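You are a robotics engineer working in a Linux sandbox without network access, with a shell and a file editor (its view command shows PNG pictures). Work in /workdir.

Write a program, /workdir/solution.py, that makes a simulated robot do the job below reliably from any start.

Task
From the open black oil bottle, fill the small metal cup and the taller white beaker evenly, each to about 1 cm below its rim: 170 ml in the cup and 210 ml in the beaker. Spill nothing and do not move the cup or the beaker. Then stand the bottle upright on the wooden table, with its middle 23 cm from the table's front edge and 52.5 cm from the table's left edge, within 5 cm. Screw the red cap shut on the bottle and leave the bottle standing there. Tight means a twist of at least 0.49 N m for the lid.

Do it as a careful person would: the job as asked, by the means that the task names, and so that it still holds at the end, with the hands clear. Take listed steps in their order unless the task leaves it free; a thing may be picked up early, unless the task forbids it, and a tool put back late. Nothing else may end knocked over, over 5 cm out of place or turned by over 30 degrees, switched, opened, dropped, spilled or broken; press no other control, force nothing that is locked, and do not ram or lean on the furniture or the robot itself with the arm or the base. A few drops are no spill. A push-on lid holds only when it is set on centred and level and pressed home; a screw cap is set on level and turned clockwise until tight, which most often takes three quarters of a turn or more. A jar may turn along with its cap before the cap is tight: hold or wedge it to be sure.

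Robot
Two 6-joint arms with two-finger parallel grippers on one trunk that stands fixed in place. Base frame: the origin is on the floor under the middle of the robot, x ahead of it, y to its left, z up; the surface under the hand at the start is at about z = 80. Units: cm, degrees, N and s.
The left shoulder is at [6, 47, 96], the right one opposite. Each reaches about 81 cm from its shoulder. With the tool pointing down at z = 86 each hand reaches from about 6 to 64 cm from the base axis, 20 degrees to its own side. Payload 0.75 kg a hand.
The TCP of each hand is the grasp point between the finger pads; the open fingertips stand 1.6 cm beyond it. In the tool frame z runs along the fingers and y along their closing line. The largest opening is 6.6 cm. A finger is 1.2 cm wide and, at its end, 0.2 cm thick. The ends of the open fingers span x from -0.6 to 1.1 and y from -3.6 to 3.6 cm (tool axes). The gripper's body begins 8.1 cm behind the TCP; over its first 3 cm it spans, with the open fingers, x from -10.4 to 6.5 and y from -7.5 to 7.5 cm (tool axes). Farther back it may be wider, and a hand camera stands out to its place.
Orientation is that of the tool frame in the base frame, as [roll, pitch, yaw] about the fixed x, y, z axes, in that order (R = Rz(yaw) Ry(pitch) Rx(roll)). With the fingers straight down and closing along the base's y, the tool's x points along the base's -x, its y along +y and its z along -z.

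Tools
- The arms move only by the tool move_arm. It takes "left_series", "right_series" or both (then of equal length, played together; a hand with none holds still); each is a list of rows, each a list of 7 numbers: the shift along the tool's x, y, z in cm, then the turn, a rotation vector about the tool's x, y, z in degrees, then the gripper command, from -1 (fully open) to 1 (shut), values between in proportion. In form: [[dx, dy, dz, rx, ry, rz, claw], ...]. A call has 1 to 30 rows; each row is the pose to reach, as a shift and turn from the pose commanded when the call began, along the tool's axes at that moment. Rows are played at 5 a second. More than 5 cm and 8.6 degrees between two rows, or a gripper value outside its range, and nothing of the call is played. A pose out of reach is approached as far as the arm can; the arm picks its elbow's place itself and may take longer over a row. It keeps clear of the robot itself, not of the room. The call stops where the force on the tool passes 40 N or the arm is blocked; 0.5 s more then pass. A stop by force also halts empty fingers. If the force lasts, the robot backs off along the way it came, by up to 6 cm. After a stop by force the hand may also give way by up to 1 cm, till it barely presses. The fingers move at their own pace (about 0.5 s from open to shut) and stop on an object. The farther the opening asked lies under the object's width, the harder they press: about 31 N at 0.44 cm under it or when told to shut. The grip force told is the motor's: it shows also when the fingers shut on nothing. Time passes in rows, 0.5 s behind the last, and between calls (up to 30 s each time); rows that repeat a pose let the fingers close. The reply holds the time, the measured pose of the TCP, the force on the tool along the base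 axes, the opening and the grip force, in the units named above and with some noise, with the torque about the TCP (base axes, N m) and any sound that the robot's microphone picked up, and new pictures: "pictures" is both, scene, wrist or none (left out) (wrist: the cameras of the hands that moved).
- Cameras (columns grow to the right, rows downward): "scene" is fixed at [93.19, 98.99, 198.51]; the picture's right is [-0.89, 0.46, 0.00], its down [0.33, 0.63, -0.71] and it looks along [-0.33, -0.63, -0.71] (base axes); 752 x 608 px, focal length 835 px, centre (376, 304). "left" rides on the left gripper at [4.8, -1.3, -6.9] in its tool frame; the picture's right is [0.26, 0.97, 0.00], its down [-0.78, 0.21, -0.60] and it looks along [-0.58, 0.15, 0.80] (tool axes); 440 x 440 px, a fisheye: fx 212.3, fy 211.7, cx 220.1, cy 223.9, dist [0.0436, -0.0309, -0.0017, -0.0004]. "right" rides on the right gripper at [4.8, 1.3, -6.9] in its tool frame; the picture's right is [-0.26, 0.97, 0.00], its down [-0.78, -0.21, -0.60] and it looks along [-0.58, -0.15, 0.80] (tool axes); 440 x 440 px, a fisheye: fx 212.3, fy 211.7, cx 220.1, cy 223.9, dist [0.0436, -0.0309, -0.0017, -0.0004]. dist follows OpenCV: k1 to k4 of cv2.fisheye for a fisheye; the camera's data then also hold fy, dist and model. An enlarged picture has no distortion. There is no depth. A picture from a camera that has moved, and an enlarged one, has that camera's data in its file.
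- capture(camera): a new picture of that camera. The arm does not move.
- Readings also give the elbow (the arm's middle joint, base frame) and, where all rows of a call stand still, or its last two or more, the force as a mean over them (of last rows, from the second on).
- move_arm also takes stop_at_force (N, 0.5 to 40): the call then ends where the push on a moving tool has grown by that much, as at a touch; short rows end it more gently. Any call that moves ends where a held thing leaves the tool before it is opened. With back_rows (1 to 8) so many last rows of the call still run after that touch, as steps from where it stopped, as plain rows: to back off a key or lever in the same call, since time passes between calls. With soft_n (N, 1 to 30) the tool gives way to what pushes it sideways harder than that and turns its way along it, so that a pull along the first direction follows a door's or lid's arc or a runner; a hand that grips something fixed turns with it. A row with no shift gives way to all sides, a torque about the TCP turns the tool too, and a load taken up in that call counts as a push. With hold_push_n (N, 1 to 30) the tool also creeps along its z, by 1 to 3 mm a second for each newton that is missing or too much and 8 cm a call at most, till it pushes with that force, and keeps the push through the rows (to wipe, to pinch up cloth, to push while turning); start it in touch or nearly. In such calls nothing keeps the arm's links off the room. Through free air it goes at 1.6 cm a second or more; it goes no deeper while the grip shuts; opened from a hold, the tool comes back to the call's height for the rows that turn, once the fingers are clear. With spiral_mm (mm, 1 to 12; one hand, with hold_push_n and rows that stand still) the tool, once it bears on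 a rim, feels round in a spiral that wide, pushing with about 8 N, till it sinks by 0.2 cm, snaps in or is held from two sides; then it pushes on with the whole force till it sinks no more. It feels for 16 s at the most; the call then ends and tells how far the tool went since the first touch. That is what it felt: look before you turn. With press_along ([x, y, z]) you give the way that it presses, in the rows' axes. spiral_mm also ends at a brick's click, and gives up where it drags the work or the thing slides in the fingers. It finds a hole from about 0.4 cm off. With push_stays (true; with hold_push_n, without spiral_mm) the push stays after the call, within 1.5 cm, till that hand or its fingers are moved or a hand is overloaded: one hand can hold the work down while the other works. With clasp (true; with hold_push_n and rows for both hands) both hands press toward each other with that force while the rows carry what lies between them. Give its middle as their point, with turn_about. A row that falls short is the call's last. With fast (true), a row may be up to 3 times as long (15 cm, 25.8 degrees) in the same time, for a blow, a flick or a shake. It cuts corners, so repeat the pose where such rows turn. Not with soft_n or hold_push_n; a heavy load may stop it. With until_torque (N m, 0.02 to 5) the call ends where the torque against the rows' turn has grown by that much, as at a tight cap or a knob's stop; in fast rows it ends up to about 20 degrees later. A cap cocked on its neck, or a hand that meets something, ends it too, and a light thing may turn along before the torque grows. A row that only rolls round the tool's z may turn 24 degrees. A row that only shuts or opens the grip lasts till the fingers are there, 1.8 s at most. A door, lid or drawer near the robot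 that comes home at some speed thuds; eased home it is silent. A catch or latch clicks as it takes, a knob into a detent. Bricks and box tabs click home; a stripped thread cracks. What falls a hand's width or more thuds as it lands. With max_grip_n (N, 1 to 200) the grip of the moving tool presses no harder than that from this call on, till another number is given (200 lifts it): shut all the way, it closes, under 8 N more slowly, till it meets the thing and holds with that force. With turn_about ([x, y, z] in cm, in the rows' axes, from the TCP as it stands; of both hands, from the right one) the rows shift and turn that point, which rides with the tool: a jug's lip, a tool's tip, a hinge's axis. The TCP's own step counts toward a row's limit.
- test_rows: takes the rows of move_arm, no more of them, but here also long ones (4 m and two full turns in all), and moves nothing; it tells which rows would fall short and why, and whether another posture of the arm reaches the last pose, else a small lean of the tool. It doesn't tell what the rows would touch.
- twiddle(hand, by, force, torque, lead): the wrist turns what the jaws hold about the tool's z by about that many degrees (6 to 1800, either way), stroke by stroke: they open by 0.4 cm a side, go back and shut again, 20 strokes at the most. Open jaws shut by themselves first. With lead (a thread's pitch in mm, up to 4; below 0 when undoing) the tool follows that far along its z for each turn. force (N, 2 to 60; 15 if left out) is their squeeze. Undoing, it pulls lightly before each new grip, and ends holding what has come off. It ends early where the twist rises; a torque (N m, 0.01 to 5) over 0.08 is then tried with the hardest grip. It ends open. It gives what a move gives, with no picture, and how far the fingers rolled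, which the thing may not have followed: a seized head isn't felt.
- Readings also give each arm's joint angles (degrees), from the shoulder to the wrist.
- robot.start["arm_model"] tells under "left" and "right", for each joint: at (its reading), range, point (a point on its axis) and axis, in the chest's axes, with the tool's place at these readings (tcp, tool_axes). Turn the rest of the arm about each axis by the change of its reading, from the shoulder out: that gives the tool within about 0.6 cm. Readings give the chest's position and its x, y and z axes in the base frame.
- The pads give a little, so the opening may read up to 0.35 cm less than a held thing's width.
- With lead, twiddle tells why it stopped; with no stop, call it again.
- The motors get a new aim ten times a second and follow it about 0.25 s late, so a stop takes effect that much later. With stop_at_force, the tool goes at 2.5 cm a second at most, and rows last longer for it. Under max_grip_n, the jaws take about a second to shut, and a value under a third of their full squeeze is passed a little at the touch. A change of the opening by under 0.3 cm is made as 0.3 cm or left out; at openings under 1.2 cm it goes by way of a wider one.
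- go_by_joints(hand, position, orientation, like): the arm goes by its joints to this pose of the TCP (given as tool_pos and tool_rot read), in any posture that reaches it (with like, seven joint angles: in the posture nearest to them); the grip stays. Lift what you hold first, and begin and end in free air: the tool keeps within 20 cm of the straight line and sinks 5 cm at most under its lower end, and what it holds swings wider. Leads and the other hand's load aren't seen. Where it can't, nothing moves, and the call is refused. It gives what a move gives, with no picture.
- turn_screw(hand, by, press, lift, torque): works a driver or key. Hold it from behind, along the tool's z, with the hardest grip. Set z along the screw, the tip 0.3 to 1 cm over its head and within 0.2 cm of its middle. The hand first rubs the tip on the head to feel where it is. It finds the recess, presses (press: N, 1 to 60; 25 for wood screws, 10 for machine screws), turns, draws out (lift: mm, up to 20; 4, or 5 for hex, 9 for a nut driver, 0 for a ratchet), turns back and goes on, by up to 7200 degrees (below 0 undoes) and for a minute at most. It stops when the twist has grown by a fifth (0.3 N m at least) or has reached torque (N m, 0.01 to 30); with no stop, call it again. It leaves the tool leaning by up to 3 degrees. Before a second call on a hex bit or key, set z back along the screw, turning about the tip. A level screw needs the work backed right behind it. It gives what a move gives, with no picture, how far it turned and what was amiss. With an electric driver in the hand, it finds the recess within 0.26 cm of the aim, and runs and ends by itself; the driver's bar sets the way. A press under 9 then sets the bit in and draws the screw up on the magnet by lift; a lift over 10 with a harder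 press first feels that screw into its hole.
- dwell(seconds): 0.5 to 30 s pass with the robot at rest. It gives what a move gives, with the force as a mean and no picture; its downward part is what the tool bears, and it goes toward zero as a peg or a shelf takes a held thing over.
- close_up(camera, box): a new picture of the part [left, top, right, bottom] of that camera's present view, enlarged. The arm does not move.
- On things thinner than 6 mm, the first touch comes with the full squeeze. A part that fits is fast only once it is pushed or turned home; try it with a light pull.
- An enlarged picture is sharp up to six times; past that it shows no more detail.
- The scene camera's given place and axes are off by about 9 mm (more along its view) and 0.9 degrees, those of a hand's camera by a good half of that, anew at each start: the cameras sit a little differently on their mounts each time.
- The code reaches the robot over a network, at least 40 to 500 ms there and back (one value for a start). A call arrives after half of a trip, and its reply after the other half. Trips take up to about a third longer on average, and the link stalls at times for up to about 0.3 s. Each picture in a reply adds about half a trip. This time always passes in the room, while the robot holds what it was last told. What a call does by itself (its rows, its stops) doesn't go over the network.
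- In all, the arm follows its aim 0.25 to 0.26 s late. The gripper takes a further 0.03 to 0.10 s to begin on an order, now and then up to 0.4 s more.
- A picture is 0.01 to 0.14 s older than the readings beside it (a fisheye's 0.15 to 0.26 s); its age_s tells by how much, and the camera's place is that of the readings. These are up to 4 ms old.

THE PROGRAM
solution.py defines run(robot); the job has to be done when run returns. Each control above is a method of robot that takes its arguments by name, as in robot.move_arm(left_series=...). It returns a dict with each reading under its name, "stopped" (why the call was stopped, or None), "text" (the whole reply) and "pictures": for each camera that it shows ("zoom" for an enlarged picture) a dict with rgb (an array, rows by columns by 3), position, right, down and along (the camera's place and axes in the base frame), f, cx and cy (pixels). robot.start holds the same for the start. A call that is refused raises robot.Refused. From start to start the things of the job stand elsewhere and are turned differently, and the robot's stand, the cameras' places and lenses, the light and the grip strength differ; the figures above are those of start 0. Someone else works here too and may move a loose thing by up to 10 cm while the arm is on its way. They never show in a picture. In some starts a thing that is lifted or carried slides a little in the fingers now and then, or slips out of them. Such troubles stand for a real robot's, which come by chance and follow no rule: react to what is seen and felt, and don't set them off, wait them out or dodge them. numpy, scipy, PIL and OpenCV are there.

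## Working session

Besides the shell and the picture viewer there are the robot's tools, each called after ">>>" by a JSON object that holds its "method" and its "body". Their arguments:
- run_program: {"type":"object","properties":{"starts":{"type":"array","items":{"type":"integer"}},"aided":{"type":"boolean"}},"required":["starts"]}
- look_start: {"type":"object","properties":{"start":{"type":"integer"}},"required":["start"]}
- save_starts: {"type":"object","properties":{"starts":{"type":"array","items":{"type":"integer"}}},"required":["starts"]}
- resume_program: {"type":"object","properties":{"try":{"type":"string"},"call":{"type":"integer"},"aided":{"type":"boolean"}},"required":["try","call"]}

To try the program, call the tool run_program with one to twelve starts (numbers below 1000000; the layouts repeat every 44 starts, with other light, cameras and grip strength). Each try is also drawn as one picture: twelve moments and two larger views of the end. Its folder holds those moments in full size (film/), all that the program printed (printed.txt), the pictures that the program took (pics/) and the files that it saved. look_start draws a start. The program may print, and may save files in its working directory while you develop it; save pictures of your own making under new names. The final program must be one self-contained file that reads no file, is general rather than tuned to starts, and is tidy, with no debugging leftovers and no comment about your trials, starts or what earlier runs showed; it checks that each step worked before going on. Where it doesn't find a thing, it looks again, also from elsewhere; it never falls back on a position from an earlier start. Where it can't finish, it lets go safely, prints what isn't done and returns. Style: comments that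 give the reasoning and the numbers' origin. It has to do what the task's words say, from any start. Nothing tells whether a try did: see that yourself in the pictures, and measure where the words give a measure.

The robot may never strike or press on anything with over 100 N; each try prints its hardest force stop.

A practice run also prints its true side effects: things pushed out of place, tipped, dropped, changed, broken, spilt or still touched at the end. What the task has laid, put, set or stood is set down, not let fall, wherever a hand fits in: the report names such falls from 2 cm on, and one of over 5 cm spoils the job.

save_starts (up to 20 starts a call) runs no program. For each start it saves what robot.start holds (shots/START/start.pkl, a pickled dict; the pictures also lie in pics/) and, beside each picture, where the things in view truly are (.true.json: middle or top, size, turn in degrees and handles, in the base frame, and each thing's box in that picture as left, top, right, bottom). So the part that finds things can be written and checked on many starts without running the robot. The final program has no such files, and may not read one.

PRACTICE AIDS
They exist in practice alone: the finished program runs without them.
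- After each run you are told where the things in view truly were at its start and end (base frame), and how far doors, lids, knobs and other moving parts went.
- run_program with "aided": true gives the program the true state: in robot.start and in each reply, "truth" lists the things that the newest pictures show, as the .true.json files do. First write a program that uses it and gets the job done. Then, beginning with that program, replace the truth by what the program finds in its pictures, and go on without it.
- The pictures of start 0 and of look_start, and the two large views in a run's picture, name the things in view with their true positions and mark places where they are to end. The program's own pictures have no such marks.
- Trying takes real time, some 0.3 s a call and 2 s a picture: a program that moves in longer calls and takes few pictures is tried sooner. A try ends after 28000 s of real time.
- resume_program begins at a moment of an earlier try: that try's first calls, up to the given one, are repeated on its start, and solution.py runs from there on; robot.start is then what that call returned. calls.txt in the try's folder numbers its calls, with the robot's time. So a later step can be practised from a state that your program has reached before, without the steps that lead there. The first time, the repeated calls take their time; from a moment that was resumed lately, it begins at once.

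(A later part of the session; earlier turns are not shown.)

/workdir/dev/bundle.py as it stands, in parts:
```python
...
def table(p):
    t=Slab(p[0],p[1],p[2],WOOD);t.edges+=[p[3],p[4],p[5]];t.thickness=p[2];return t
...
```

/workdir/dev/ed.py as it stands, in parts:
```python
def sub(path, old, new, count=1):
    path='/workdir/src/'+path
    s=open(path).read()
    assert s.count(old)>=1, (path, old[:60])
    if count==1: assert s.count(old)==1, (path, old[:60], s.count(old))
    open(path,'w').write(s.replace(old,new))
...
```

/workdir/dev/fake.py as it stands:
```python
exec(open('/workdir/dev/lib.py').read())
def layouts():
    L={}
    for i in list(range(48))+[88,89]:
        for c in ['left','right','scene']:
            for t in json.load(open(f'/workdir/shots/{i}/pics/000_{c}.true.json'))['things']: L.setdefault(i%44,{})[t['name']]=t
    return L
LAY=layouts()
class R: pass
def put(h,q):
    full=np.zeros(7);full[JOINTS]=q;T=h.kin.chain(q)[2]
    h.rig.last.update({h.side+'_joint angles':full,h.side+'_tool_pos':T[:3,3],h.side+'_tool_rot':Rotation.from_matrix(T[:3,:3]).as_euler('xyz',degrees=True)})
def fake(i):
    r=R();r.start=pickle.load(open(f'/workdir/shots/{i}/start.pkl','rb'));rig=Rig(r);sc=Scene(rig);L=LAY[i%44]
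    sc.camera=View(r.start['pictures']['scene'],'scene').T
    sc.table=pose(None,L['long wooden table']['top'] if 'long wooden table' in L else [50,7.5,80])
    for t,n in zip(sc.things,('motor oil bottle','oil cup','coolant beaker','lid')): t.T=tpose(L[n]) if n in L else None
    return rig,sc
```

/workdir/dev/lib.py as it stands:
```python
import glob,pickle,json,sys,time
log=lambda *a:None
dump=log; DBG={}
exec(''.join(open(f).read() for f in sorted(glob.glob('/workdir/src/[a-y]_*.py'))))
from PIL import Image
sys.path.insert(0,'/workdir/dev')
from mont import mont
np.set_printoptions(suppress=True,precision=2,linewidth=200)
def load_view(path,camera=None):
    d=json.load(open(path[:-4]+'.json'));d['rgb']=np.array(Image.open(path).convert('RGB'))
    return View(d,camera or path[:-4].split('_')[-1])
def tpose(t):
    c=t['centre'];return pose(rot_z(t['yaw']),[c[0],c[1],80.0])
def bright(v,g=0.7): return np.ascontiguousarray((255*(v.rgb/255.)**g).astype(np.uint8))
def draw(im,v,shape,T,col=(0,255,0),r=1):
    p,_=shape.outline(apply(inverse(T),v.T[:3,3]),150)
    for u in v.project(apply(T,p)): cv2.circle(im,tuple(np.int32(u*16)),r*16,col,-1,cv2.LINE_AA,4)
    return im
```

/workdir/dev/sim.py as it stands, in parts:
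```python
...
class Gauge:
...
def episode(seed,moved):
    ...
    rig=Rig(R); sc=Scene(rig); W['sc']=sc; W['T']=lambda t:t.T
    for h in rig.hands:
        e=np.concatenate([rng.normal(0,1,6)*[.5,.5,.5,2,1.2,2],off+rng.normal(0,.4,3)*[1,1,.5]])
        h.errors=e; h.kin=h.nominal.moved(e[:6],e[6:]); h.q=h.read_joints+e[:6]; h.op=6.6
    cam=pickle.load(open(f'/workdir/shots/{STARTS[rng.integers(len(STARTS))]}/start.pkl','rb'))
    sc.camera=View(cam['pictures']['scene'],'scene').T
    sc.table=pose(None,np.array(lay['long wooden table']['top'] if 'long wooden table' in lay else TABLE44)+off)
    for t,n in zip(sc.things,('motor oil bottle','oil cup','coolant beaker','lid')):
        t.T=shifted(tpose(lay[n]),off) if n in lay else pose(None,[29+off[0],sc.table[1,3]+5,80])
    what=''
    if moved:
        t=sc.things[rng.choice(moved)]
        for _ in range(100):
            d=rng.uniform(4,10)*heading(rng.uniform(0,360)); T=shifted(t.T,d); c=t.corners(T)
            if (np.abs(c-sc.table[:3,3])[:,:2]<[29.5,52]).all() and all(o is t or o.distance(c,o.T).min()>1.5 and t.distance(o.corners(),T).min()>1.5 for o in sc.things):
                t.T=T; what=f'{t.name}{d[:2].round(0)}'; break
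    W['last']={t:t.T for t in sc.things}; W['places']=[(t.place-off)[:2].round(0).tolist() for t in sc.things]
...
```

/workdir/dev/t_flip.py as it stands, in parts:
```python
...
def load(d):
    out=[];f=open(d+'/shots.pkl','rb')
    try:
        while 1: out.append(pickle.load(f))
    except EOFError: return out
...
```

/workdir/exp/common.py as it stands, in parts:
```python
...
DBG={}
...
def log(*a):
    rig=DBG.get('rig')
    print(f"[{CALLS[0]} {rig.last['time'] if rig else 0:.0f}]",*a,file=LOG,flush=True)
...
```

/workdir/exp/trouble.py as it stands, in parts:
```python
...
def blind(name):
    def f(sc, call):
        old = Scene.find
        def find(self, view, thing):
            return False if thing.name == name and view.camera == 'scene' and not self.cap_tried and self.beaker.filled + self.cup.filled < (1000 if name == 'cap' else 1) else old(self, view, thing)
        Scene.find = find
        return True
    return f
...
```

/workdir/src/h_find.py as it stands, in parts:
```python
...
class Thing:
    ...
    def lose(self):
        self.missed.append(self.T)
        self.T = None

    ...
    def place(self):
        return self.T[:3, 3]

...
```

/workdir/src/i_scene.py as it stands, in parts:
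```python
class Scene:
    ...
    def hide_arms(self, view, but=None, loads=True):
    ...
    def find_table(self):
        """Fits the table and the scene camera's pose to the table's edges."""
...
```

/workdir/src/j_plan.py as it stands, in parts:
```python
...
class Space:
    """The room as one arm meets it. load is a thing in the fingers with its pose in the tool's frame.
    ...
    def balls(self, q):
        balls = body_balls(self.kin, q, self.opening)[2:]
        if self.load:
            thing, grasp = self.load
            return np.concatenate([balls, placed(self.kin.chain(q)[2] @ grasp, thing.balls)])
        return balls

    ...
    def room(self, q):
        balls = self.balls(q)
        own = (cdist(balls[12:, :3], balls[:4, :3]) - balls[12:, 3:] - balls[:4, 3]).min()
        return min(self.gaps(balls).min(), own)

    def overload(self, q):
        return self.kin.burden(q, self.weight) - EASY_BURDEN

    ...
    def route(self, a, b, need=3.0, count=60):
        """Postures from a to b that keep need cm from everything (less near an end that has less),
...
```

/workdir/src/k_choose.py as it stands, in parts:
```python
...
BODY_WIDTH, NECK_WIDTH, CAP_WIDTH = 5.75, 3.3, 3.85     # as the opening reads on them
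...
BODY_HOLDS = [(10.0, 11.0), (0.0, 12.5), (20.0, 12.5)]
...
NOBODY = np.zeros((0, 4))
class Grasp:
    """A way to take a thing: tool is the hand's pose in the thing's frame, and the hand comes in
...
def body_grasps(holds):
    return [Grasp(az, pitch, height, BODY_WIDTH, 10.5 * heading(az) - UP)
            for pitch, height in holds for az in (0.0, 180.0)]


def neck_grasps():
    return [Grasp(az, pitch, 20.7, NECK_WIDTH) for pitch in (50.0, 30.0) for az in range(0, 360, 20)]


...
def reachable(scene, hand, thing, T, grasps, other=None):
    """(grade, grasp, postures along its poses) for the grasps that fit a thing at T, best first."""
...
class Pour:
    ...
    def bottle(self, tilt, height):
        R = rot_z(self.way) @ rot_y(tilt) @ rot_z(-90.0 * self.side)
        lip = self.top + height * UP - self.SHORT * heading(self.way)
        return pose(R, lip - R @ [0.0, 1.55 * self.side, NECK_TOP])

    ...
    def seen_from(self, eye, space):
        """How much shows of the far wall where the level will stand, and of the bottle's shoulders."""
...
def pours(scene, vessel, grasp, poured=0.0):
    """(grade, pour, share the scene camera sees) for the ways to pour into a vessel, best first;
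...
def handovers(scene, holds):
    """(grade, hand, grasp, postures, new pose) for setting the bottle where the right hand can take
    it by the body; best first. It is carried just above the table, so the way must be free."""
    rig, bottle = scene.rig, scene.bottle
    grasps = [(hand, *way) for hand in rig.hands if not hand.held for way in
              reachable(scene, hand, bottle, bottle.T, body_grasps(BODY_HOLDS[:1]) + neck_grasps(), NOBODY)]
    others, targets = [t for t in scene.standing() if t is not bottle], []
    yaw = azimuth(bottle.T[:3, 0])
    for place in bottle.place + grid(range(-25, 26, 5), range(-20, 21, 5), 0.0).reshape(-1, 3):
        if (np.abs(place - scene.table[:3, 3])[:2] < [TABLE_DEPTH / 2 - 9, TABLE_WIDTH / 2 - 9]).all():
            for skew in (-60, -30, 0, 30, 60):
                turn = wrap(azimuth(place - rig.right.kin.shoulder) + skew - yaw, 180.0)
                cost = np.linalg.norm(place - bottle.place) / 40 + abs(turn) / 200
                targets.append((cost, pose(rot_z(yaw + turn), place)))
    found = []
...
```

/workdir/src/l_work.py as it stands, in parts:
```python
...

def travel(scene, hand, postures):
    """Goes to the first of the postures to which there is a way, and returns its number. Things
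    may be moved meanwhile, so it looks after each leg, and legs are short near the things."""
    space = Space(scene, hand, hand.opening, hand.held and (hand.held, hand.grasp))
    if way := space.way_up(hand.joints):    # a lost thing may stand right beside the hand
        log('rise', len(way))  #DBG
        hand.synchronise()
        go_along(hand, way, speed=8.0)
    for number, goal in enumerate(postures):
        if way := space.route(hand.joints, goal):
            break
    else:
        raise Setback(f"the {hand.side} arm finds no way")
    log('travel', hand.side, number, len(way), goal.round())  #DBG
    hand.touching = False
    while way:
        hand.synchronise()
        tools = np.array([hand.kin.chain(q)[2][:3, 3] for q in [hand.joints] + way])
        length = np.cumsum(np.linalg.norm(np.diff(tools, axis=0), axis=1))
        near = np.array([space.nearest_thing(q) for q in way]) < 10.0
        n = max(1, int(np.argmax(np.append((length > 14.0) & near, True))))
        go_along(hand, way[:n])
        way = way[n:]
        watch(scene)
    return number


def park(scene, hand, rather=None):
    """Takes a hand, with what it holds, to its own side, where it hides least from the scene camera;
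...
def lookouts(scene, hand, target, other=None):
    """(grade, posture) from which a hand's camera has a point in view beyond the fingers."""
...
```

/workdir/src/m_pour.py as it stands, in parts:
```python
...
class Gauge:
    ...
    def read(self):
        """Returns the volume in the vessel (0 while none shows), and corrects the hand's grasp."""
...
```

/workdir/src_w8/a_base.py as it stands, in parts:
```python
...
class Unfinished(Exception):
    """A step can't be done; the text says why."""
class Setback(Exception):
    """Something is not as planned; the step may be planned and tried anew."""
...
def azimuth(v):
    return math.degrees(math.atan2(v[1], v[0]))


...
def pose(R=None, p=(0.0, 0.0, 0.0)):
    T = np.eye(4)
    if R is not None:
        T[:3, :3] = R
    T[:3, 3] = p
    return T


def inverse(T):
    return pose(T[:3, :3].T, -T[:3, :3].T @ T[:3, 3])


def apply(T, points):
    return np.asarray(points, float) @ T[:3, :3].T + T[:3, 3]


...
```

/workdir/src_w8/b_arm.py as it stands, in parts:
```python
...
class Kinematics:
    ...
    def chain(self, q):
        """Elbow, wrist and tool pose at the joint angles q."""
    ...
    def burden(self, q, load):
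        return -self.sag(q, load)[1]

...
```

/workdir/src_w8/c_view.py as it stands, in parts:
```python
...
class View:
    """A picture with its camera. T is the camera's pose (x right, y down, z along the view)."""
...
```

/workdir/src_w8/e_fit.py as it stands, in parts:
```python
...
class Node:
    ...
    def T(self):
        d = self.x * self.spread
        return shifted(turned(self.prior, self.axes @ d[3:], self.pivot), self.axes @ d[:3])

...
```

```bash
cd /workdir && python3 - <<'EOF'
exec(open('/workdir/dev/fake.py').read())
for i in (26,12,30):
    rig,sc=fake(i); v=View(rig.robot.start['pictures']['scene'],'scene')
    sc.view=lambda hand=None:(sc.hide_arms(v),v)[1]
    print(i,sc.find_table(),sc.table[:3,3],[None if t.T is None else t.place[:2] for t in sc.things])
EOF
grep -h "\] cap \|\] off" runs/052_start584/log.txt | head -2|cut -c1-80; grep -h "at l" runs/052_start584/log.txt | cut -c1-120
```

```text
26 True [50.97  7.48 80.  ] [array([49.4, 10.4]), array([ 61.9, -15. ]), array([ 29.6, -13.2]), array([29. , 13.4])]
12 True [57.31  2.52 80.  ] [array([ 32.3, -18.6]), array([ 59.5, -18.6]), array([ 37.2, -37.4]), None]
30 True [ 49.55 -13.99  80.  ] [array([ 25.7, -18.1]), array([ 65.8, -23.4]), array([ 37.5, -29.1]), None]
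[13 2] off [1.09 0.38 0.  ] cam [ 84.  66. 183.] [array([-0.1, -0.2, -0.5, -2. ,
[13 2] cap [35.06  0.82] [-0.03 -0.05] 
[222 242] at l tcp [35.11  1.2  82.1 ] op 6.6 0.0 [34.0, 0.5, 81.1] 90.0 0 False 
[277 325] sunk at last 2.12 l tcp [ 49.19   2.81 103.  ] op 3.76 30.5 [48.3, 2.4, 101.9] 167.0 0 True 
```

```bash
cd /workdir && sed -i 's/pose(None,\[29+off\[0\],sc.table\[1,3\]+5,80\])/pose(None,sc.table[:3,3]+[-21,-2 if L==12 else 0,0])/' dev/sim.py && export OMP_NUM_THREADS=1 OPENBLAS_NUM_THREADS=1; (timeout 560 python3 dev/sim.py "range(1000,1066)" "[]" > dev/sim_a.txt 2>&1 &) ; timeout 560 python3 dev/sim.py "range(2000,2066)" "[0,3]" > dev/sim_b.txt 2>&1; sleep 3; wc -l dev/sim_[ab].txt; grep -hv "ok \[\] \|ok \['shift'\] " dev/sim_[ab].txt | cut -c1-420
```

```text
  66 dev/sim_a.txt
  64 dev/sim_b.txt
 130 total
1034 22  ok ['shift', 'cup:hand seen 0.00 strain 0.00'] [9s]
1046 34  ok ['beaker:hand seen 0.00 strain 0.00'] [6s]
1060 4  ok ['shift', 'cup:scene seen 1.00 strain 0.31'] [6s]
2000 20 bottle[ 4. -4.] ('FAIL', ['Not done: the right hand finds no way to take the bottle; the job ended there.', 'Not done: the cup holds about 0 ml instead of 168.', 'Not done: the beaker holds about 0 ml instead of 214.', 'Not done: the bottle is not seen standing at its place.', 'Not done: the cap is not seen on the bottle.'], [[67.0, 1.0], [73.0, -21.0], [57.0, -30.0], [44.0, 8.0]], array([50. , -2.5])) [] [16
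2002 22 bottle[ 9. -2.] ok ['shift', 'cup:hand seen 0.00 strain 0.00'] [10s]
2014 34 cap[5. 5.] ok ['beaker:hand seen 0.00 strain 0.00'] [6s]
2028 4 bottle[-0.  5.] ok ['shift', 'cup:hand seen 0.00 strain 0.22'] [9s]
2056 32 bottle[-4.  6.] ok ['cup:scene seen 1.00 strain 0.34'] [3s]
```

```bash
cd /workdir && export OMP_NUM_THREADS=1 OPENBLAS_NUM_THREADS=1; (timeout 1500 python3 dev/sim.py "range(3000,3132)" "[0,0,0,3]" > dev/sim_c.txt 2>&1 &) ; cat > dev/t_far.py <<'EOF'
import sys; a=sys.argv; __name__='x'
exec(open('/workdir/dev/sim.py').read())
keep=run
def run(R): raise KeyError
sc=episode(int(a[1]),eval(a[2])); rig=sc.rig; b=sc.bottle
print(b.place,azimuth(b.T[:3,0]),[(h.kin.shoulder,np.linalg.norm((h.kin.shoulder-b.place)[:2])) for h in rig.hands], rig.left.kin.upper,rig.left.kin.fore,rig.left.kin.hand)
for h in rig.hands:
    for pitch in (50,30,15,5):
        w=reachable(sc,h,b,b.T,[Grasp(az,pitch,20.7,NECK_WIDTH) for az in range(0,360,20)],NOBODY)
        print(h.side,pitch,[(round(g,2),round(azimuth((b.T@gr.tool)[:3,2])),round(h.kin.burden(p[1],0.6),2),round(p[1][2])) for g,gr,p in w[:4]])
    print(h.side,'body',[round(g,2) for g,gr,p in reachable(sc,h,b,b.T,body_grasps(BODY_HOLDS),NOBODY)])
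EOF
python3 dev/t_far.py 2000 "[0,3]" | cut -c1-300 | tail -11
```

```text
[68.86  2.42 80.  ] -123.00000000000001 [(array([  7.64, -46.35,  96.23]), 78.28075139200394), (array([ 7.73, 48.6 , 95.92]), 76.61342835893754)] 30.588182358551474 30.00325482343541 19.97677151093239
right 50 []
right 30 []
right 15 []
right 5 [(-1.07, 57, 2.67, 36), (-1.07, 57, 2.67, 36)]
right body []
left 50 []
left 30 []
left 15 [(-0.8, -23, 2.6, 44), (-0.81, -23, 2.6, 44)]
left 5 [(-0.8, -23, 2.59, 51), (-0.81, -23, 2.59, 51), (-0.86, -63, 2.63, 38), (-0.89, -63, 2.63, 38)]
left body []
```

```bash
cd /workdir && python3 - <<'EOF'
import sys; sys.path.insert(0,'dev')
from ed import *
sub('k_choose.py','''def neck_grasps():
    return [Grasp(az, pitch, 20.7, NECK_WIDTH) for pitch in (50.0, 30.0) for az in range(0, 360, 20)]
''','''def neck_grasps(pitches):
    return [Grasp(az, pitch, 20.7, NECK_WIDTH) for pitch in pitches for az in range(0, 360, 20)]
''')
sub('k_choose.py','''    grasps = [(hand, *way) for hand in rig.hands if not hand.held for way in
              reachable(scene, hand, bottle, bottle.T, body_grasps(BODY_HOLDS[:1]) + neck_grasps(), NOBODY)]
''','''    # A nearly level hand at the neck reaches farthest, but can hardly lift there: it is the last resort.
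    for kinds in (body_grasps(BODY_HOLDS[:1]) + neck_grasps((50.0, 30.0)), neck_grasps((15.0, 5.0))):
        if grasps := [(hand, *way) for hand in rig.hands if not hand.held
                      for way in reachable(scene, hand, bottle, bottle.T, kinds, NOBODY)]:
            break
''')
EOF
export OMP_NUM_THREADS=1 OPENBLAS_NUM_THREADS=1; python3 dev/sim.py "[2000]" "[0,3]" | cut -c1-300;  timeout 520 python3 dev/sim.py "range(4000,4066)" "[1,2]" > dev/sim_d.txt 2>&1; wc -l dev/sim_[cd].txt; grep -hv "ok \[\] \|ok \['shift'\] " dev/sim_[cd].txt | sed "s/'Not done: the cup holds[^]]*\]/]/" | cut -c1-330
```

```text
2000 20 bottle[ 4. -4.] ok ['shift', 'beaker:hand seen 0.00 strain 0.00'] [7s]
  72 dev/sim_c.txt
  66 dev/sim_d.txt
 138 total
4003 43 cup[0. 4.] ok ['shift', 'cup:scene seen 0.73 strain 0.52'] [7s]
4006 2 cup[0. 4.] ok ['shift', 'cup:scene seen 0.80 strain 0.36'] [7s]
4008 4 cup[-1.  5.] ok ['shift', 'cup:scene seen 1.00 strain 0.70'] [5s]
4014 10 cup[-4.  5.] ok ['shift', 'shift'] [17s]
4031 27 cup[ 6. -5.] ('FAIL', ["Not done: the right arm can't reach to pour or to stand the bottle; the job ended there.", ], [[67.0, 10.0], [75.0, -11.0], [55.0, -19.0], [47.0, 18.0]], array([50. ,  7.5])) [] [2s]
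4036 32 beaker[ 9. -1.] ok ['beaker:scene seen 0.83 strain 0.35'] [3s]
4041 37 cup[-1.  6.] ok ['shift', 'cup:scene seen 1.00 strain 0.54'] [6s]
4050 2 beaker[2. 9.] ok ['shift', 'shift', 'shift'] [20s]
```

```bash
cd /workdir && sleep 330; wc -l dev/sim_c.txt; grep -hv "ok \[\] \|ok \['shift'\] " dev/sim_c.txt | sed "s/'Not done: the cup holds[^]]*\]/]/" | cut -c1-330; pgrep -f sim.py; ./build.sh exp/common.py src/z_run.py
```

```text
121 dev/sim_c.txt
3074 38 bottle[ 6. -0.] ('FAIL', ['Not done: the right arm finds no way; the job ended there.', ], [[35.0, 5.0], [51.0, -18.0], [32.0, -14.0], [24.0, 13.0]], array([50. ,  2.5])) ['SETBACK fill: the right arm finds no way', 'SETBACK fill: the right arm finds no way', 'SETBACK fill: the right arm finds no way'] [7s]
3100 20 bottle[-7. -2.] ok ['shift', 'cup:scene seen 0.00 strain 0.00'] [8s]
3114 34 bottle[1. 5.] ok ['shift', 'beaker:hand seen 0.00 strain 0.00'] [8s]
11718
11720
2762 solution.py
```

```bash
cd /workdir && export OMP_NUM_THREADS=1 OPENBLAS_NUM_THREADS=1; cat > dev/t_way.py <<'EOF'
import sys; a=sys.argv; __name__='x'
exec(open('/workdir/dev/sim.py').read())
import traceback
_travel=travel
def travel(sc,h,postures):
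    try: return _travel(sc,h,postures)
    except Setback:
        sp=Space(sc,h,h.opening,h.held and (h.held,h.grasp))
        sys.stdout.write(str([f.name for f in traceback.extract_stack()[-4:]])+f' {h.side} q {h.joints} tool {h.pose[:3,3]} room {sp.room(h.joints):.1f} over {sp.overload(h.joints):.2f} held {h.held and h.held.name}\n')
        for q in postures: sys.stdout.write(f'   goal {q} {h.kin.chain(q)[2][:3,3]} room {sp.room(q):.1f} over {sp.overload(q):.2f} more {[bool(sp.route(h.joints,q,n,c)) for n,c in ((3,200),(1.5,60),(1.5,200))]}\n')
        raise Unfinished('x')
sc=episode(int(a[1]),eval(a[2]))
EOF
python3 dev/t_way.py 3074 "[0,0,0,3]" | cut -c1-250
cat > dev/t_blind.py <<'EOF'
import sys; a=sys.argv; __name__='x'
exec(open('/workdir/dev/sim.py').read())
_ap=approach
def approach(sc,v):
    rig=sc.rig; w=sys.stdout.write
    o=pours(sc,v,rig.right.grasp); space=Space(sc,rig.right,BODY_WIDTH,(sc.bottle,rig.right.grasp))
    w(f'{v.name} {v.place} cam {sc.camera[:3,3]} hold {inverse(rig.right.grasp)[:3,3]} {[(round(g,2),p.way,p.side,round(s,2),round(p.heights[17],1)) for g,p,s in o[:8]]}\n')
    if o[0][2]<0.45:
        for g,p,s in o[:4]:
            swept = np.concatenate([space.balls(q) for q in p.path[::3]])
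            w(str([(round(e,2),round(p.seen_from(apply(rig.left.kin.chain(q)[2], rig.left.mount[:3, 3]), space),2),(apply(rig.left.kin.chain(q)[2], rig.left.mount[:3, 3])-v.top).round()) for e,q in lookouts(sc,rig.left,v.top,swept)][:6])+'\n')
    return _ap(sc,v)
sc=episode(int(a[1]),eval(a[2]))
EOF
python3 dev/t_blind.py 3100 "[0,0,0,3]" | cut -c1-500
```

```text
['logged', 'fill', 'approach', 'travel'] right q [  80.24   45.45   81.7  -101.59   75.14  128.67] tool [32.6   6.82 94.8 ] room 2.0 over -0.13 held bottle
   goal [  10.89   45.47   61.02   84.38  108.3  -107.4 ] [ 47.83 -17.5  104.39] room 4.1 over -0.22 more [False, False, False]
   goal [  10.39   39.6    71.99   85.49  101.24 -112.04] [ 47.59 -17.29 104.39] room 4.1 over -0.28 more [False, False, False]
3074 38 bottle[ 6. -0.] ('FAIL', ['Not done: x; the job ended there.', 'Not done: the cup holds about 0 ml instead of 168.', 'Not done: the beaker holds about 0 ml instead of 214.', 'Not done: the cap is not seen on the bottle.'], [[35.0, 5.0], [51.0
beaker [ 58.81 -31.63  80.  ] cam [ 50.25  80.46 185.16] hold [ 1.  -0.  12.8] [(1.26, 67.5, -1, 1.0, 2.5), (1.26, 60.0, -1, 1.0, 2.5), (1.26, 75.0, -1, 1.0, 2.5), (1.26, 52.5, -1, 1.0, 2.5), (1.26, 82.5, -1, 1.0, 2.5), (1.26, 90.0, -1, 1.0, 2.5), (1.26, 45.0, -1, 1.0, 2.5), (1.25, 97.5, -1, 1.0, 2.5)]
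cup [ 75.21 -21.83  80.  ] cam [ 50.25  80.46 185.16] hold [ 1.  -0.  12.8] [(0.2, 300.0, 1, 0.0, 4.7), (0.2, 292.5, 1, 0.0, 3.9), (0.15, 307.5, 1, 0.0, 5.0), (0.14, 307.5, 1, 0.0, 5.0), (-0.13, 285.0, 1, 0.0, 2.5), (-0.81, 277.5, 1, 0.0, 2.5)]
[(0.72, 0.0, array([-27.,  26.,  21.])), (0.5, 0.0, array([-22.,  44.,  30.])), (0.49, 0.0, array([-36.,  34.,  30.])), (0.39, 0.0, array([-45.,  19.,  30.])), (0.32, 0.0, array([-22.,  44.,  30.])), (0.26, 0.0, array([-45.,  19.,  30.]))]
[(0.72, 0.0, array([-27.,  26.,  21.])), (0.5, 0.0, array([-22.,  44.,  30.])), (0.49, 0.0, array([-36.,  34.,  30.])), (0.39, 0.0, array([-45.,  19.,  30.])), (0.32, 0.0, array([-22.,  44.,  30.])), (0.26, 0.0, array([-45.,  19.,  30.]))]
[(0.72, 0.0, array([-27.,  26.,  21.])), (0.5, 0.0, array([-22.,  44.,  30.])), (0.49, 0.0, array([-36.,  34.,  30.])), (0.39, 0.0, array([-45.,  19.,  30.])), (0.32, 0.0, array([-22.,  44.,  30.])), (0.26, 0.0, array([-45.,  19.,  30.]))]
[(0.72, 0.0, array([-27.,  26.,  21.])), (0.5, 0.0, array([-22.,  44.,  30.])), (0.49, 0.0, array([-36.,  34.,  30.])), (0.39, 0.0, array([-45.,  19.,  30.])), (0.32, 0.0, array([-22.,  44.,  30.])), (0.26, 0.0, array([-45.,  19.,  30.]))]
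3100 20 bottle[-7. -2.] ok ['shift', 'cup:scene seen 0.00 strain 0.00'] [9s]
```

```bash
cd /workdir && python3 - <<'EOF'
import sys; sys.path.insert(0,'dev')
from ed import *
sub('l_work.py','def travel(scene, hand, postures):','def travel(scene, hand, postures, detour=True):')
sub('l_work.py','''    else:
        raise Setback(f"the {hand.side} arm finds no way")
''','''    else:
        if not (detour and postures):
            raise Setback(f"the {hand.side} arm finds no way")
        park(scene, hand)   # high up, the wrist can swing over to its other side with a load upright
        return travel(scene, hand, postures, detour=False)
''')
sub('l_work.py','''> 10.0:
        travel(scene, hand, postures)''','''> 10.0:
        travel(scene, hand, postures, detour=False)''')
EOF
export OMP_NUM_THREADS=1 OPENBLAS_NUM_THREADS=1; python3 dev/sim.py "[3074]" "[0,0,0,3]" | cut -c1-400;  tail -11 dev/sim_c.txt | grep -v "ok \[\] \|ok \['shift'\] "; pgrep -f sim.py;  ./build.sh exp/common.py src/z_run.py
```

```text
3074 38 bottle[ 6. -0.] ok [] [6s]
3123 43 bottle[ 6. -4.] ('FAIL', ['Not done: the right hand finds no way to take the bottle; the job ended there.', 'Not done: the cup holds about 0 ml instead of 168.', 'Not done: the beaker holds about 0 ml instead of 214.', 'Not done: the bottle is not seen standing at its place.', 'Not done: the cap is not seen on the bottle.'], [[66.0, -1.0], [72.0, -12.0], [40.0, -12.0], [42.0, 13.0]], array([50. ,  2.5])) [] [15s]
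2765 solution.py
```

```bash
cd /workdir && export OMP_NUM_THREADS=1 OPENBLAS_NUM_THREADS=1; python3 dev/sim.py "[3123]" "[0,0,0,3]" | cut -c1-200
cat > exp/e81.py <<'EOF'
# test only: on one start the gauge never makes out the vessel; on another the bottle stands far out
_run=run
def run(robot):
    global attempt
    if DBG.setdefault('blind', abs(robot.start['pictures']['scene']['position'][0]-BLINDX)<0.01):
        def read(self):
            self.vessel.lose(); self.vessel.blind.append((self.whole.camera,self.way)); log('blind',self.whole.camera,self.way)
            raise Setback('forced')
        Gauge.read=read
        _a=attempt
        attempt=lambda *a:_a(*a,tries=4)
    _run(robot)
EOF
python3 -c "
import json; print('BLINDX=%s'%json.load(open('runs/053_start434635/pics/000_scene.json'))['position'][0])" >> exp/e81.py; tail -1 exp/e81.py; ./build.sh exp/common.py src/z_run.py exp/e81.py
```

```text
3123 43 bottle[ 6. -4.] ok ['shift'] [9s]
BLINDX=65.95
2778 solution.py
```

>>> {"method": "run_program", "body": {"starts": [247825,729440,434635], "aided": true}}

```text
start 247825: the program ran to its end; ended at 471 s after 335 calls; force stops 0; side effects: none; picture: runs/057_start247825/film.png
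truly, at the start (base frame, cm): motor oil bottle middle [27.7, 1.3, 91.1], turned -148.0 degrees; oil cup middle [50.9, -18.5, 83.8], turned 81.0 degrees; coolant beaker middle [33.0, -17.6, 84.5], turned -174.0 degrees; long wooden table top [50.0, 7.5, 80.0], turned 90.0 degrees; lid middle [25.6, 18.0, 81.1], turned 90.0 degrees
truly, at the end (base frame, cm): motor oil bottle middle [43.1, 7.4, 91.1], turned -101.0 degrees; oil cup middle [50.9, -18.5, 83.8], turned 81.0 degrees; coolant beaker middle [33.0, -17.6, 84.5], turned -174.0 degrees; long wooden table top [50.0, 7.5, 80.0], turned 90.0 degrees
cup depth 0.92 V 168 (match 0.96 seen 1.00) beaker depth 1.04 V 217 (match 0.99 seen 1.00)
Cup and beaker are filled, and the bottle stands at its place with the cap tight.

start 729440: the program ran to its end; ended at 500 s after 329 calls; force stops 0; side effects: none; picture: runs/057_start729440/film.png
truly, at the start (base frame, cm): motor oil bottle middle [33.6, 17.2, 91.1], turned -63.0 degrees; oil cup middle [51.9, -6.8, 83.8], turned -42.0 degrees; coolant beaker middle [32.5, -20.2, 84.5], turned 22.0 degrees; long wooden table top [50.0, 7.5, 80.0], turned 90.0 degrees; lid middle [22.1, 18.0, 81.1], turned 90.0 degrees
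truly, at the end (base frame, cm): motor oil bottle middle [42.8, 7.5, 91.1], turned -99.0 degrees; oil cup middle [51.9, -6.8, 83.8], turned -42.0 degrees; coolant beaker middle [32.5, -20.2, 84.5], turned 22.0 degrees; long wooden table top [50.0, 7.5, 80.0], turned 90.0 degrees; lid middle [42.8, 7.5, 101.6], turned -38.0 degrees
cup depth 1.10 V 162 (match 0.96 seen 1.00) beaker depth 1.13 V 214 (match 0.97 seen 1.00)
Cup and beaker are filled, and the bottle stands at its place with the cap tight.

start 434635: the program ran to its end; ended at 222 s after 127 calls; force stops 0; side effects: none; picture: runs/057_start434635/film.png
truly, at the start (base frame, cm): motor oil bottle middle [26.9, 3.8, 91.1], turned -151.0 degrees; oil cup middle [46.4, -8.2, 83.8], turned -68.0 degrees; coolant beaker middle [31.6, -13.2, 84.5], turned 24.0 degrees; long wooden table top [50.0, 17.5, 80.0], turned 90.0 degrees; lid middle [29.0, 20.0, 81.1], turned 90.0 degrees
truly, at the end (base frame, cm): motor oil bottle middle [39.2, 12.4, 91.1], turned -100.0 degrees; oil cup middle [46.4, -8.2, 83.8], turned -68.0 degrees; coolant beaker middle [31.6, -13.2, 84.5], turned 24.0 degrees; long wooden table top [50.0, 17.5, 80.0], turned 90.0 degrees
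cup depth 7.50 V -3 (match 0.98 seen 0.95) beaker depth 9.00 V -8 (match 0.98 seen 0.93)
Not done: forced; the job ended there.
Not done: the cup holds about 0 ml instead of 168.
Not done: the beaker holds about 0 ml instead of 214.
Not done: the bottle is not seen standing at its place.
Not done: the cap is not seen on the bottle.
```

```bash
cd /workdir && grep -h "blind\|SETB\|pours\|posts" runs/057_start434635/log.txt | cut -c1-170; for s in 247825 729440; do echo $s; grep -h "TEXT\|SETB\|TRUTH\|spiral\|UNFIN\|mouth\|settled\|twist" runs/057_start$s/log.txt | cut -c1-150 | tail -14; done; grep -h " v [01]\." runs/057_start247825/log.txt | head -22 | cut -c1-110
```

```text
[32 45] pours cup [(1.21, 157.5, 1, 1.0, 2.5, 0.0), (1.2, 165.0, 1, 1.0, 2.5, 0.0), (1.19, 172.5, 1, 1.0, 2.5, 0.0), (1.19, 180.0, 1, 1.0, 2.5, 0.0)]
[48 72] blind scene 157.5
[52 86] SETBACK fill forced
[54 86] pours cup [(1.29, 180.0, 1, 1.0, 2.5, 0.0), (1.12, 157.5, 1, 0.5, 2.5, 0.0), (1.11, 165.0, 1, 0.5, 2.5, 0.0), (1.1, 172.5, 1, 0.5, 2.5, 0.0)]
[63 103] blind scene 180.0
[67 116] SETBACK fill forced
[69 116] pours cup [(1.12, 180.0, 1, 0.5, 2.5, 0.0), (1.09, 157.5, 1, 0.5, 2.5, 0.0), (0.79, 150.0, 1, 0.5, 4.4, 0.0), (0.86, 172.5, 1, 0.25, 2.5, 0.0)]
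[78 133] blind scene 180.0
[82 146] SETBACK fill forced
[84 146] pours cup [(1.09, 157.5, 1, 0.5, 2.5, 0.0), (0.79, 150.0, 1, 0.5, 4.4, 0.0), (0.87, 180.0, 1, 0.25, 2.5, 0.0), (0.74, 172.5, 1, 0.12, 2.5, 0.0)]
[93 164] blind scene 157.5
[97 178] SETBACK fill forced
247825
[118 134] settled cup 158.0 v 0.97 0.18 b 0.97 0.36 [ 0.4 -0.  -0.2  0.7] depth 1.25
[139 155] settled cup 166.9 v 0.95 0.24 b 0.97 0.38 [ 0.4 -0.  -0.2  0.8] depth 0.95
[214 239] settled beaker 216.7 v 0.92 1.00 b 0.92 0.46 [-0.3 -0.  -0.3  0.2] depth 1.04
[265 325] mouth 0.93 1.0 [-0.36  0.08  0.36] cap 1.00 0.70 [-0.1  0.  -0.  -0. ]
[268 328] mouth 0.93 0.71 [-0.37  0.06  0.34] cap 1.00 0.72 [-0.1  0.  -0.  -0.3]
729440
[144 189] settled cup 162.5 v 0.92 0.95 b 0.88 0.44 [-0.1  0.   0.1 -0.8] depth 1.10
[217 276] settled beaker 213.9 v 0.97 1.00 b 0.88 0.50 [ 0.   0.   0.3 -1. ] depth 1.13
[269 370] mouth 0.99 1.0 [-0.25  0.31  0.24] cap 1.00 0.73 [-0.2  0.   0.5  0.9]
[273 375] mouth 0.93 0.87 [-0.28  0.27  0.2 ] cap 1.00 0.76 [-0.2  0.   0.5  0.9]
[319 485]    TRUTH moved lid [42.9, 8.1, 101.7] [42.8, 7.5, 101.6] -38.0 0 [array([41.,  7., 93.]), array([ 37.,  50., 117.])]
[47 69]   tilt 80.00/79.73 V 0 Q 0.0 v 0.91 0.26 b 0.97 0.40 [ 0.4 -0.  -0.2  0.5] depth 7.50 [-0.5  0.1  2.7]
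[49 71]   tilt 80.50/80.37 V 0 Q 0.0 v 0.98 0.27 b 0.97 0.37 [ 0.4 -0.  -0.2  0.6] depth 7.50 [-0.7  0.1  2.7]
[51 73]   tilt 80.84/80.97 V 0 Q 0.0 v 0.95 0.23 b 0.97 0.38 [ 0.4 -0.  -0.2  0.5] depth 7.50 [-0.7  0.1  2.7]
[53 75]   tilt 81.20/81.07 V 0 Q 0.0 v 0.95 0.22 b 0.95 0.38 [ 0.4 -0.  -0.2  0.6] depth 7.50 [-0.7  0.   2.8]
[55 76]   tilt 81.58/81.35 V 0 Q 0.0 v 1.00 0.22 b 0.98 0.38 [ 0.4 -0.  -0.2  0.6] depth 7.50 [-0.7  0.   2.6]
[57 78]   tilt 81.92/81.89 V 0 Q 0.0 v 1.00 0.21 b 0.97 0.37 [ 0.4 -0.  -0.2  0.6] depth 7.50 [-0.7  0.   2.7]
[59 80]   tilt 82.26/82.31 V 0 Q 0.0 v 0.97 0.19 b 0.97 0.38 [ 0.4 -0.  -0.2  0.6] depth 7.50 [-0.8 -0.   2.7]
[61 82]   tilt 82.60/82.46 V 0 Q 0.0 v 1.00 0.19 b 0.96 0.39 [ 0.4 -0.  -0.2  0.6] depth 7.50 [-0.7  0.   2.6]
[63 83]   tilt 82.94/83.06 V 0 Q 0.0 v 0.91 0.21 b 0.97 0.37 [ 0.4 -0.  -0.2  0.5] depth 7.50 [-0.7  0.   2.6]
[65 85]   tilt 83.28/83.22 V 0 Q 0.0 v 0.91 0.19 b 0.97 0.37 [ 0.4 -0.  -0.2  0.6] depth 7.50 [-0.8 -0.   2.6]
[67 87]   tilt 83.66/83.94 V 0 Q 0.0 v 0.97 0.19 b 0.97 0.37 [ 0.4 -0.  -0.2  0.6] depth 7.50 [-0.7 -0.1  2.6]
[69 89]   tilt 84.00/84.13 V 0 Q 0.0 v 0.95 0.22 b 0.97 0.37 [ 0.4 -0.  -0.2  0.6] depth 7.50 [-0.8  0.   2.6]
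[71 90]   tilt 84.34/84.16 V 0 Q 0.0 v 0.93 0.18 b 0.98 0.37 [ 0.4 -0.  -0.2  0.6] depth 7.50 [-0.6 -0.1  2.6]
[73 92]   tilt 84.68/84.47 V 0 Q 0.0 v 1.00 0.20 b 0.97 0.37 [ 0.4 -0.  -0.2  0.5] depth 7.50 [-0.7  0.   2.6]
[75 94]   tilt 85.02/85.01 V 0 Q 0.0 v 0.97 0.19 b 0.94 0.38 [ 0.4 -0.  -0.2  0.7] depth 7.50 [-0.7 -0.   2.6]
[77 96]   tilt 85.36/85.61 V 0 Q 0.0 v 0.97 0.19 b 0.98 0.36 [ 0.4 -0.  -0.2  0.6] depth 7.50 [-0.7 -0.1  2.6]
[79 97]   tilt 85.72/85.55 V 0 Q 0.0 v 0.97 0.19 b 0.95 0.36 [ 0.4 -0.  -0.2  0.6] depth 7.50 [-0.7 -0.   2.5]
[81 99]   tilt 86.06/85.76 V 0 Q 0.0 v 0.97 0.21 b 0.94 0.37 [ 0.4 -0.  -0.2  0.5] depth 7.50 [-0.6  0.   2.3]
[83 101]   tilt 86.38/86.47 V 0 Q 0.0 v 0.93 0.18 b 0.97 0.36 [ 0.4 -0.  -0.2  0.6] depth 7.50 [-0.9 -0.1  2.7
[85 102]   tilt 86.74/86.84 V 0 Q 0.0 v 0.97 0.20 b 0.96 0.36 [ 0.4 -0.  -0.2  0.6] depth 7.50 [-0.7 -0.   2.4
[87 104]   tilt 87.08/86.96 V 0 Q 0.0 v 1.00 0.19 b 0.99 0.36 [ 0.4 -0.  -0.2  0.5] depth 7.50 [-0.6 -0.   2.4
[89 106]   tilt 87.42/87.60 V 0 Q 0.0 v 0.93 0.18 b 0.98 0.35 [ 0.4 -0.  -0.2  0.5] depth 7.50 [-0.6  0.   2.7
```

View /workdir/runs/057_start729440/film.png

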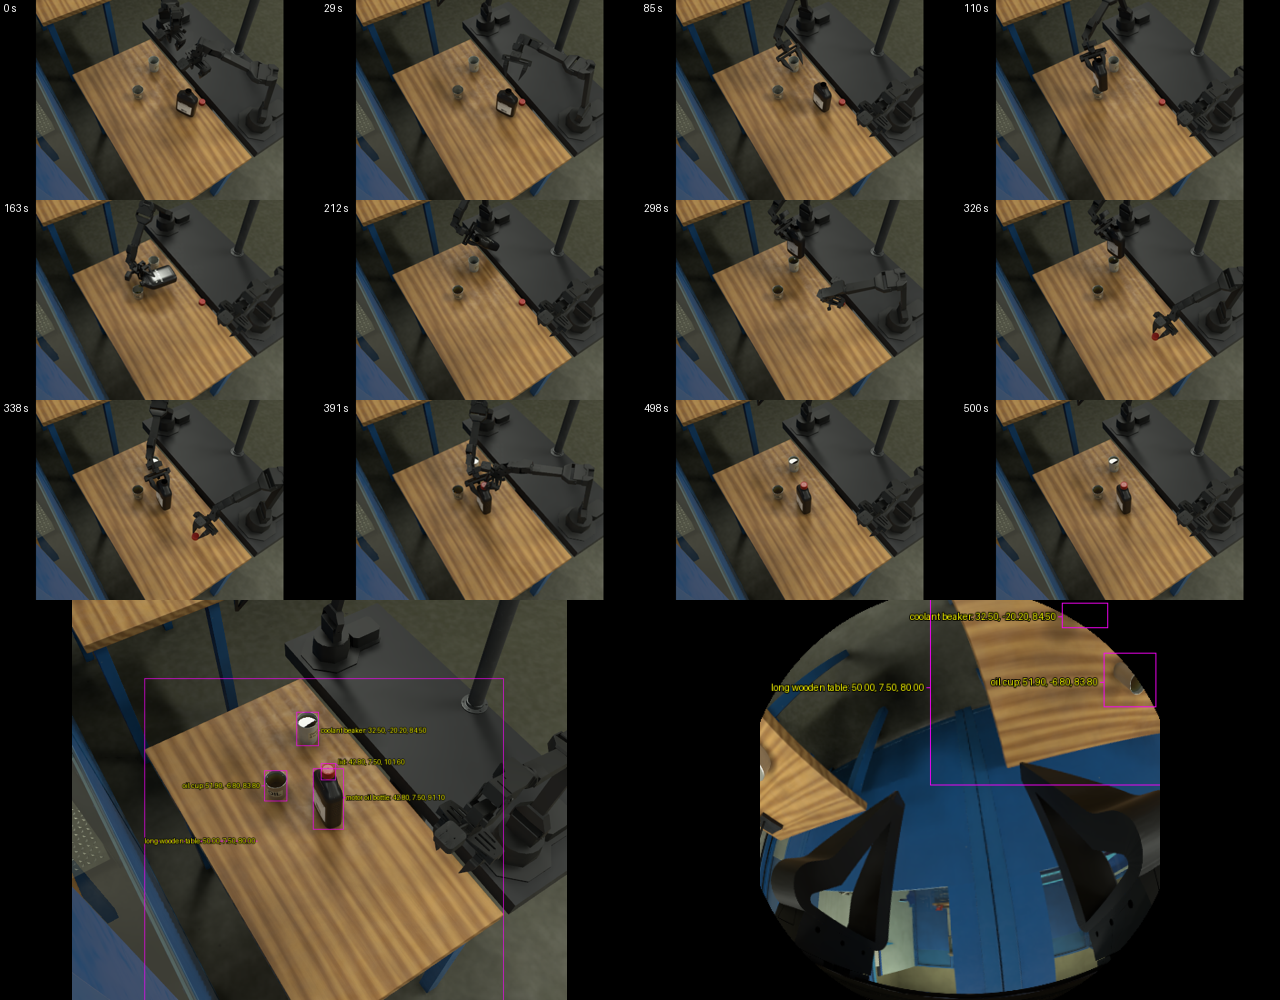

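```bash
cd /workdir && cat final.sh && ./final.sh && cp solution.py final_v2.py && wc solution.py && awk '{ if (length($0)>m) m=length($0) } END {print m}' solution.py && grep -n -i "trial\|truth\|DBG\|open(\|imwrite\|pickle\|earlier run\|start 0" solution.py
```

```text
#!/bin/bash
# the file to hand in: no debugging lines, no helpers
cd /workdir
cat src/[a-y]_*.py src/z_run.py | grep -v '#DBG' > ${1:-solution.py}
echo >> ${1:-solution.py}
python3 - ${1:-solution.py} <<'PY'
import sys,re
p=sys.argv[1]; s=open(p).read().rstrip('\n')+'\n'; open(p,'w').write(s); compile(s,p,'exec'); print(len(s.splitlines()),'lines, longest',max(map(len,s.splitlines())))
PY
python3 dev/lint.py ${1:-solution.py}
2633 lines, longest 108
unused globals []
unused local eye in visible
unused methods []
unread attrs []
  2633  16561 127662 solution.py
108
719:    """One arm. Its readings lie some degrees from the truth, nearly all of it a fixed offset in
```

```bash
cd /workdir && sed -n 715,725p solution.py && grep -n "def visible" -A22 solution.py && grep -ln "def visible\|from the truth" src/*
```

```text
# Moving the hands
# ---------------------------------------------------------------------------------------------

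class Hand:
    """One arm. Its readings lie some degrees from the truth, nearly all of it a fixed offset in
    each joint. Those are fitted to what its camera sees, and joints and pose have them added."""

    def __init__(self, rig, side):
        self.rig, self.side = rig, side
        self.nominal = self.kin = Kinematics(rig.robot.start, side)
        self.errors = np.zeros(9)       # six joint offsets and the base's shift in the scene's frame
404:    def visible(self, eye):
405-        return self.edges
406-
407-    def outline(self, eye, count=150):
408-        edges = self.visible(eye)
409-        lengths = np.linalg.norm(edges[:, 1] - edges[:, 0], axis=1)
410-        points, outward = [], []
411-        for (a, b, inner), share in zip(edges, lengths / lengths.sum()):
412-            on = a + np.linspace(0.06, 0.94, max(5, round(count * share)))[:, None] * (b - a)
413-            out = unit(np.cross(b - a, on - eye))
414-            points.append(on), outward.append(out * np.sign(((on - inner) * out).sum(1))[:, None])
415-        return np.concatenate(points), np.concatenate(outward)
416-
417-
418-class Slab(Segments):
419-    """A table top, origin in the middle of its upper face."""
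420-
421-    def __init__(self, depth, width, thickness, channels):
422-        self.thickness = thickness
423-        c = [np.array([x * depth / 2, y * width / 2, 0.0]) for x, y in ((1, 1), (-1, 1), (-1, -1), (1, -1))]
424-        super().__init__([(c[i], c[(i + 1) % 4], np.zeros(3)) for i in range(4)], channels)
425-
426:    def visible(self, eye):
427-        # Where the eye is beyond a side, that side shows, and the outline is its lower edge.
428-        edges = self.edges.copy()
429-        for edge in edges:
430-            middle = (edge[0] + edge[1]) / 2
431-            if (eye - middle) @ middle > 0:
432-                edge[:2, 2] = -self.thickness
433-        return edges
434-
435-
436-def sample(image, uv):
437-    uv = uv.astype(np.float32)
438-    flat = uv.reshape(-1, uv.shape[-2], 2)
439-    out = cv2.remap(image, flat[..., 0], flat[..., 1], cv2.INTER_LINEAR, borderMode=cv2.BORDER_REPLICATE)
440-    return out.reshape(uv.shape[:-1] + image.shape[2:])
441-
442-
443-def edge_profiles(view, uv, normal, reach, channels, blur=1.0):
444-    """Edge strength at whole pixel steps from -reach to reach along each normal."""
445-    pad = int(3 * blur) + 1
446-    steps = np.arange(-reach - pad, reach + pad + 1.0)
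447-    across = np.stack([-normal[:, 1], normal[:, 0]], 1)
448-    grid = uv[:, None] + steps[None, :, None] * normal[:, None]
src/d_shape.py
src/g_hand.py
```

```bash
cd /workdir && sed -i 's/Its readings lie some degrees from the truth, nearly all of it a fixed offset in/Its readings are off by some degrees, nearly all of it from a fixed offset in/' src/g_hand.py && ./final.sh && cp solution.py final_v2.py && sed -n 719,720p solution.py
```

```text
2633 lines, longest 108
unused globals []
unused local eye in visible
unused methods []
unread attrs []
    """One arm. Its readings are off by some degrees, nearly all of it from a fixed offset in
    each joint. Those are fitted to what its camera sees, and joints and pose have them added."""
```

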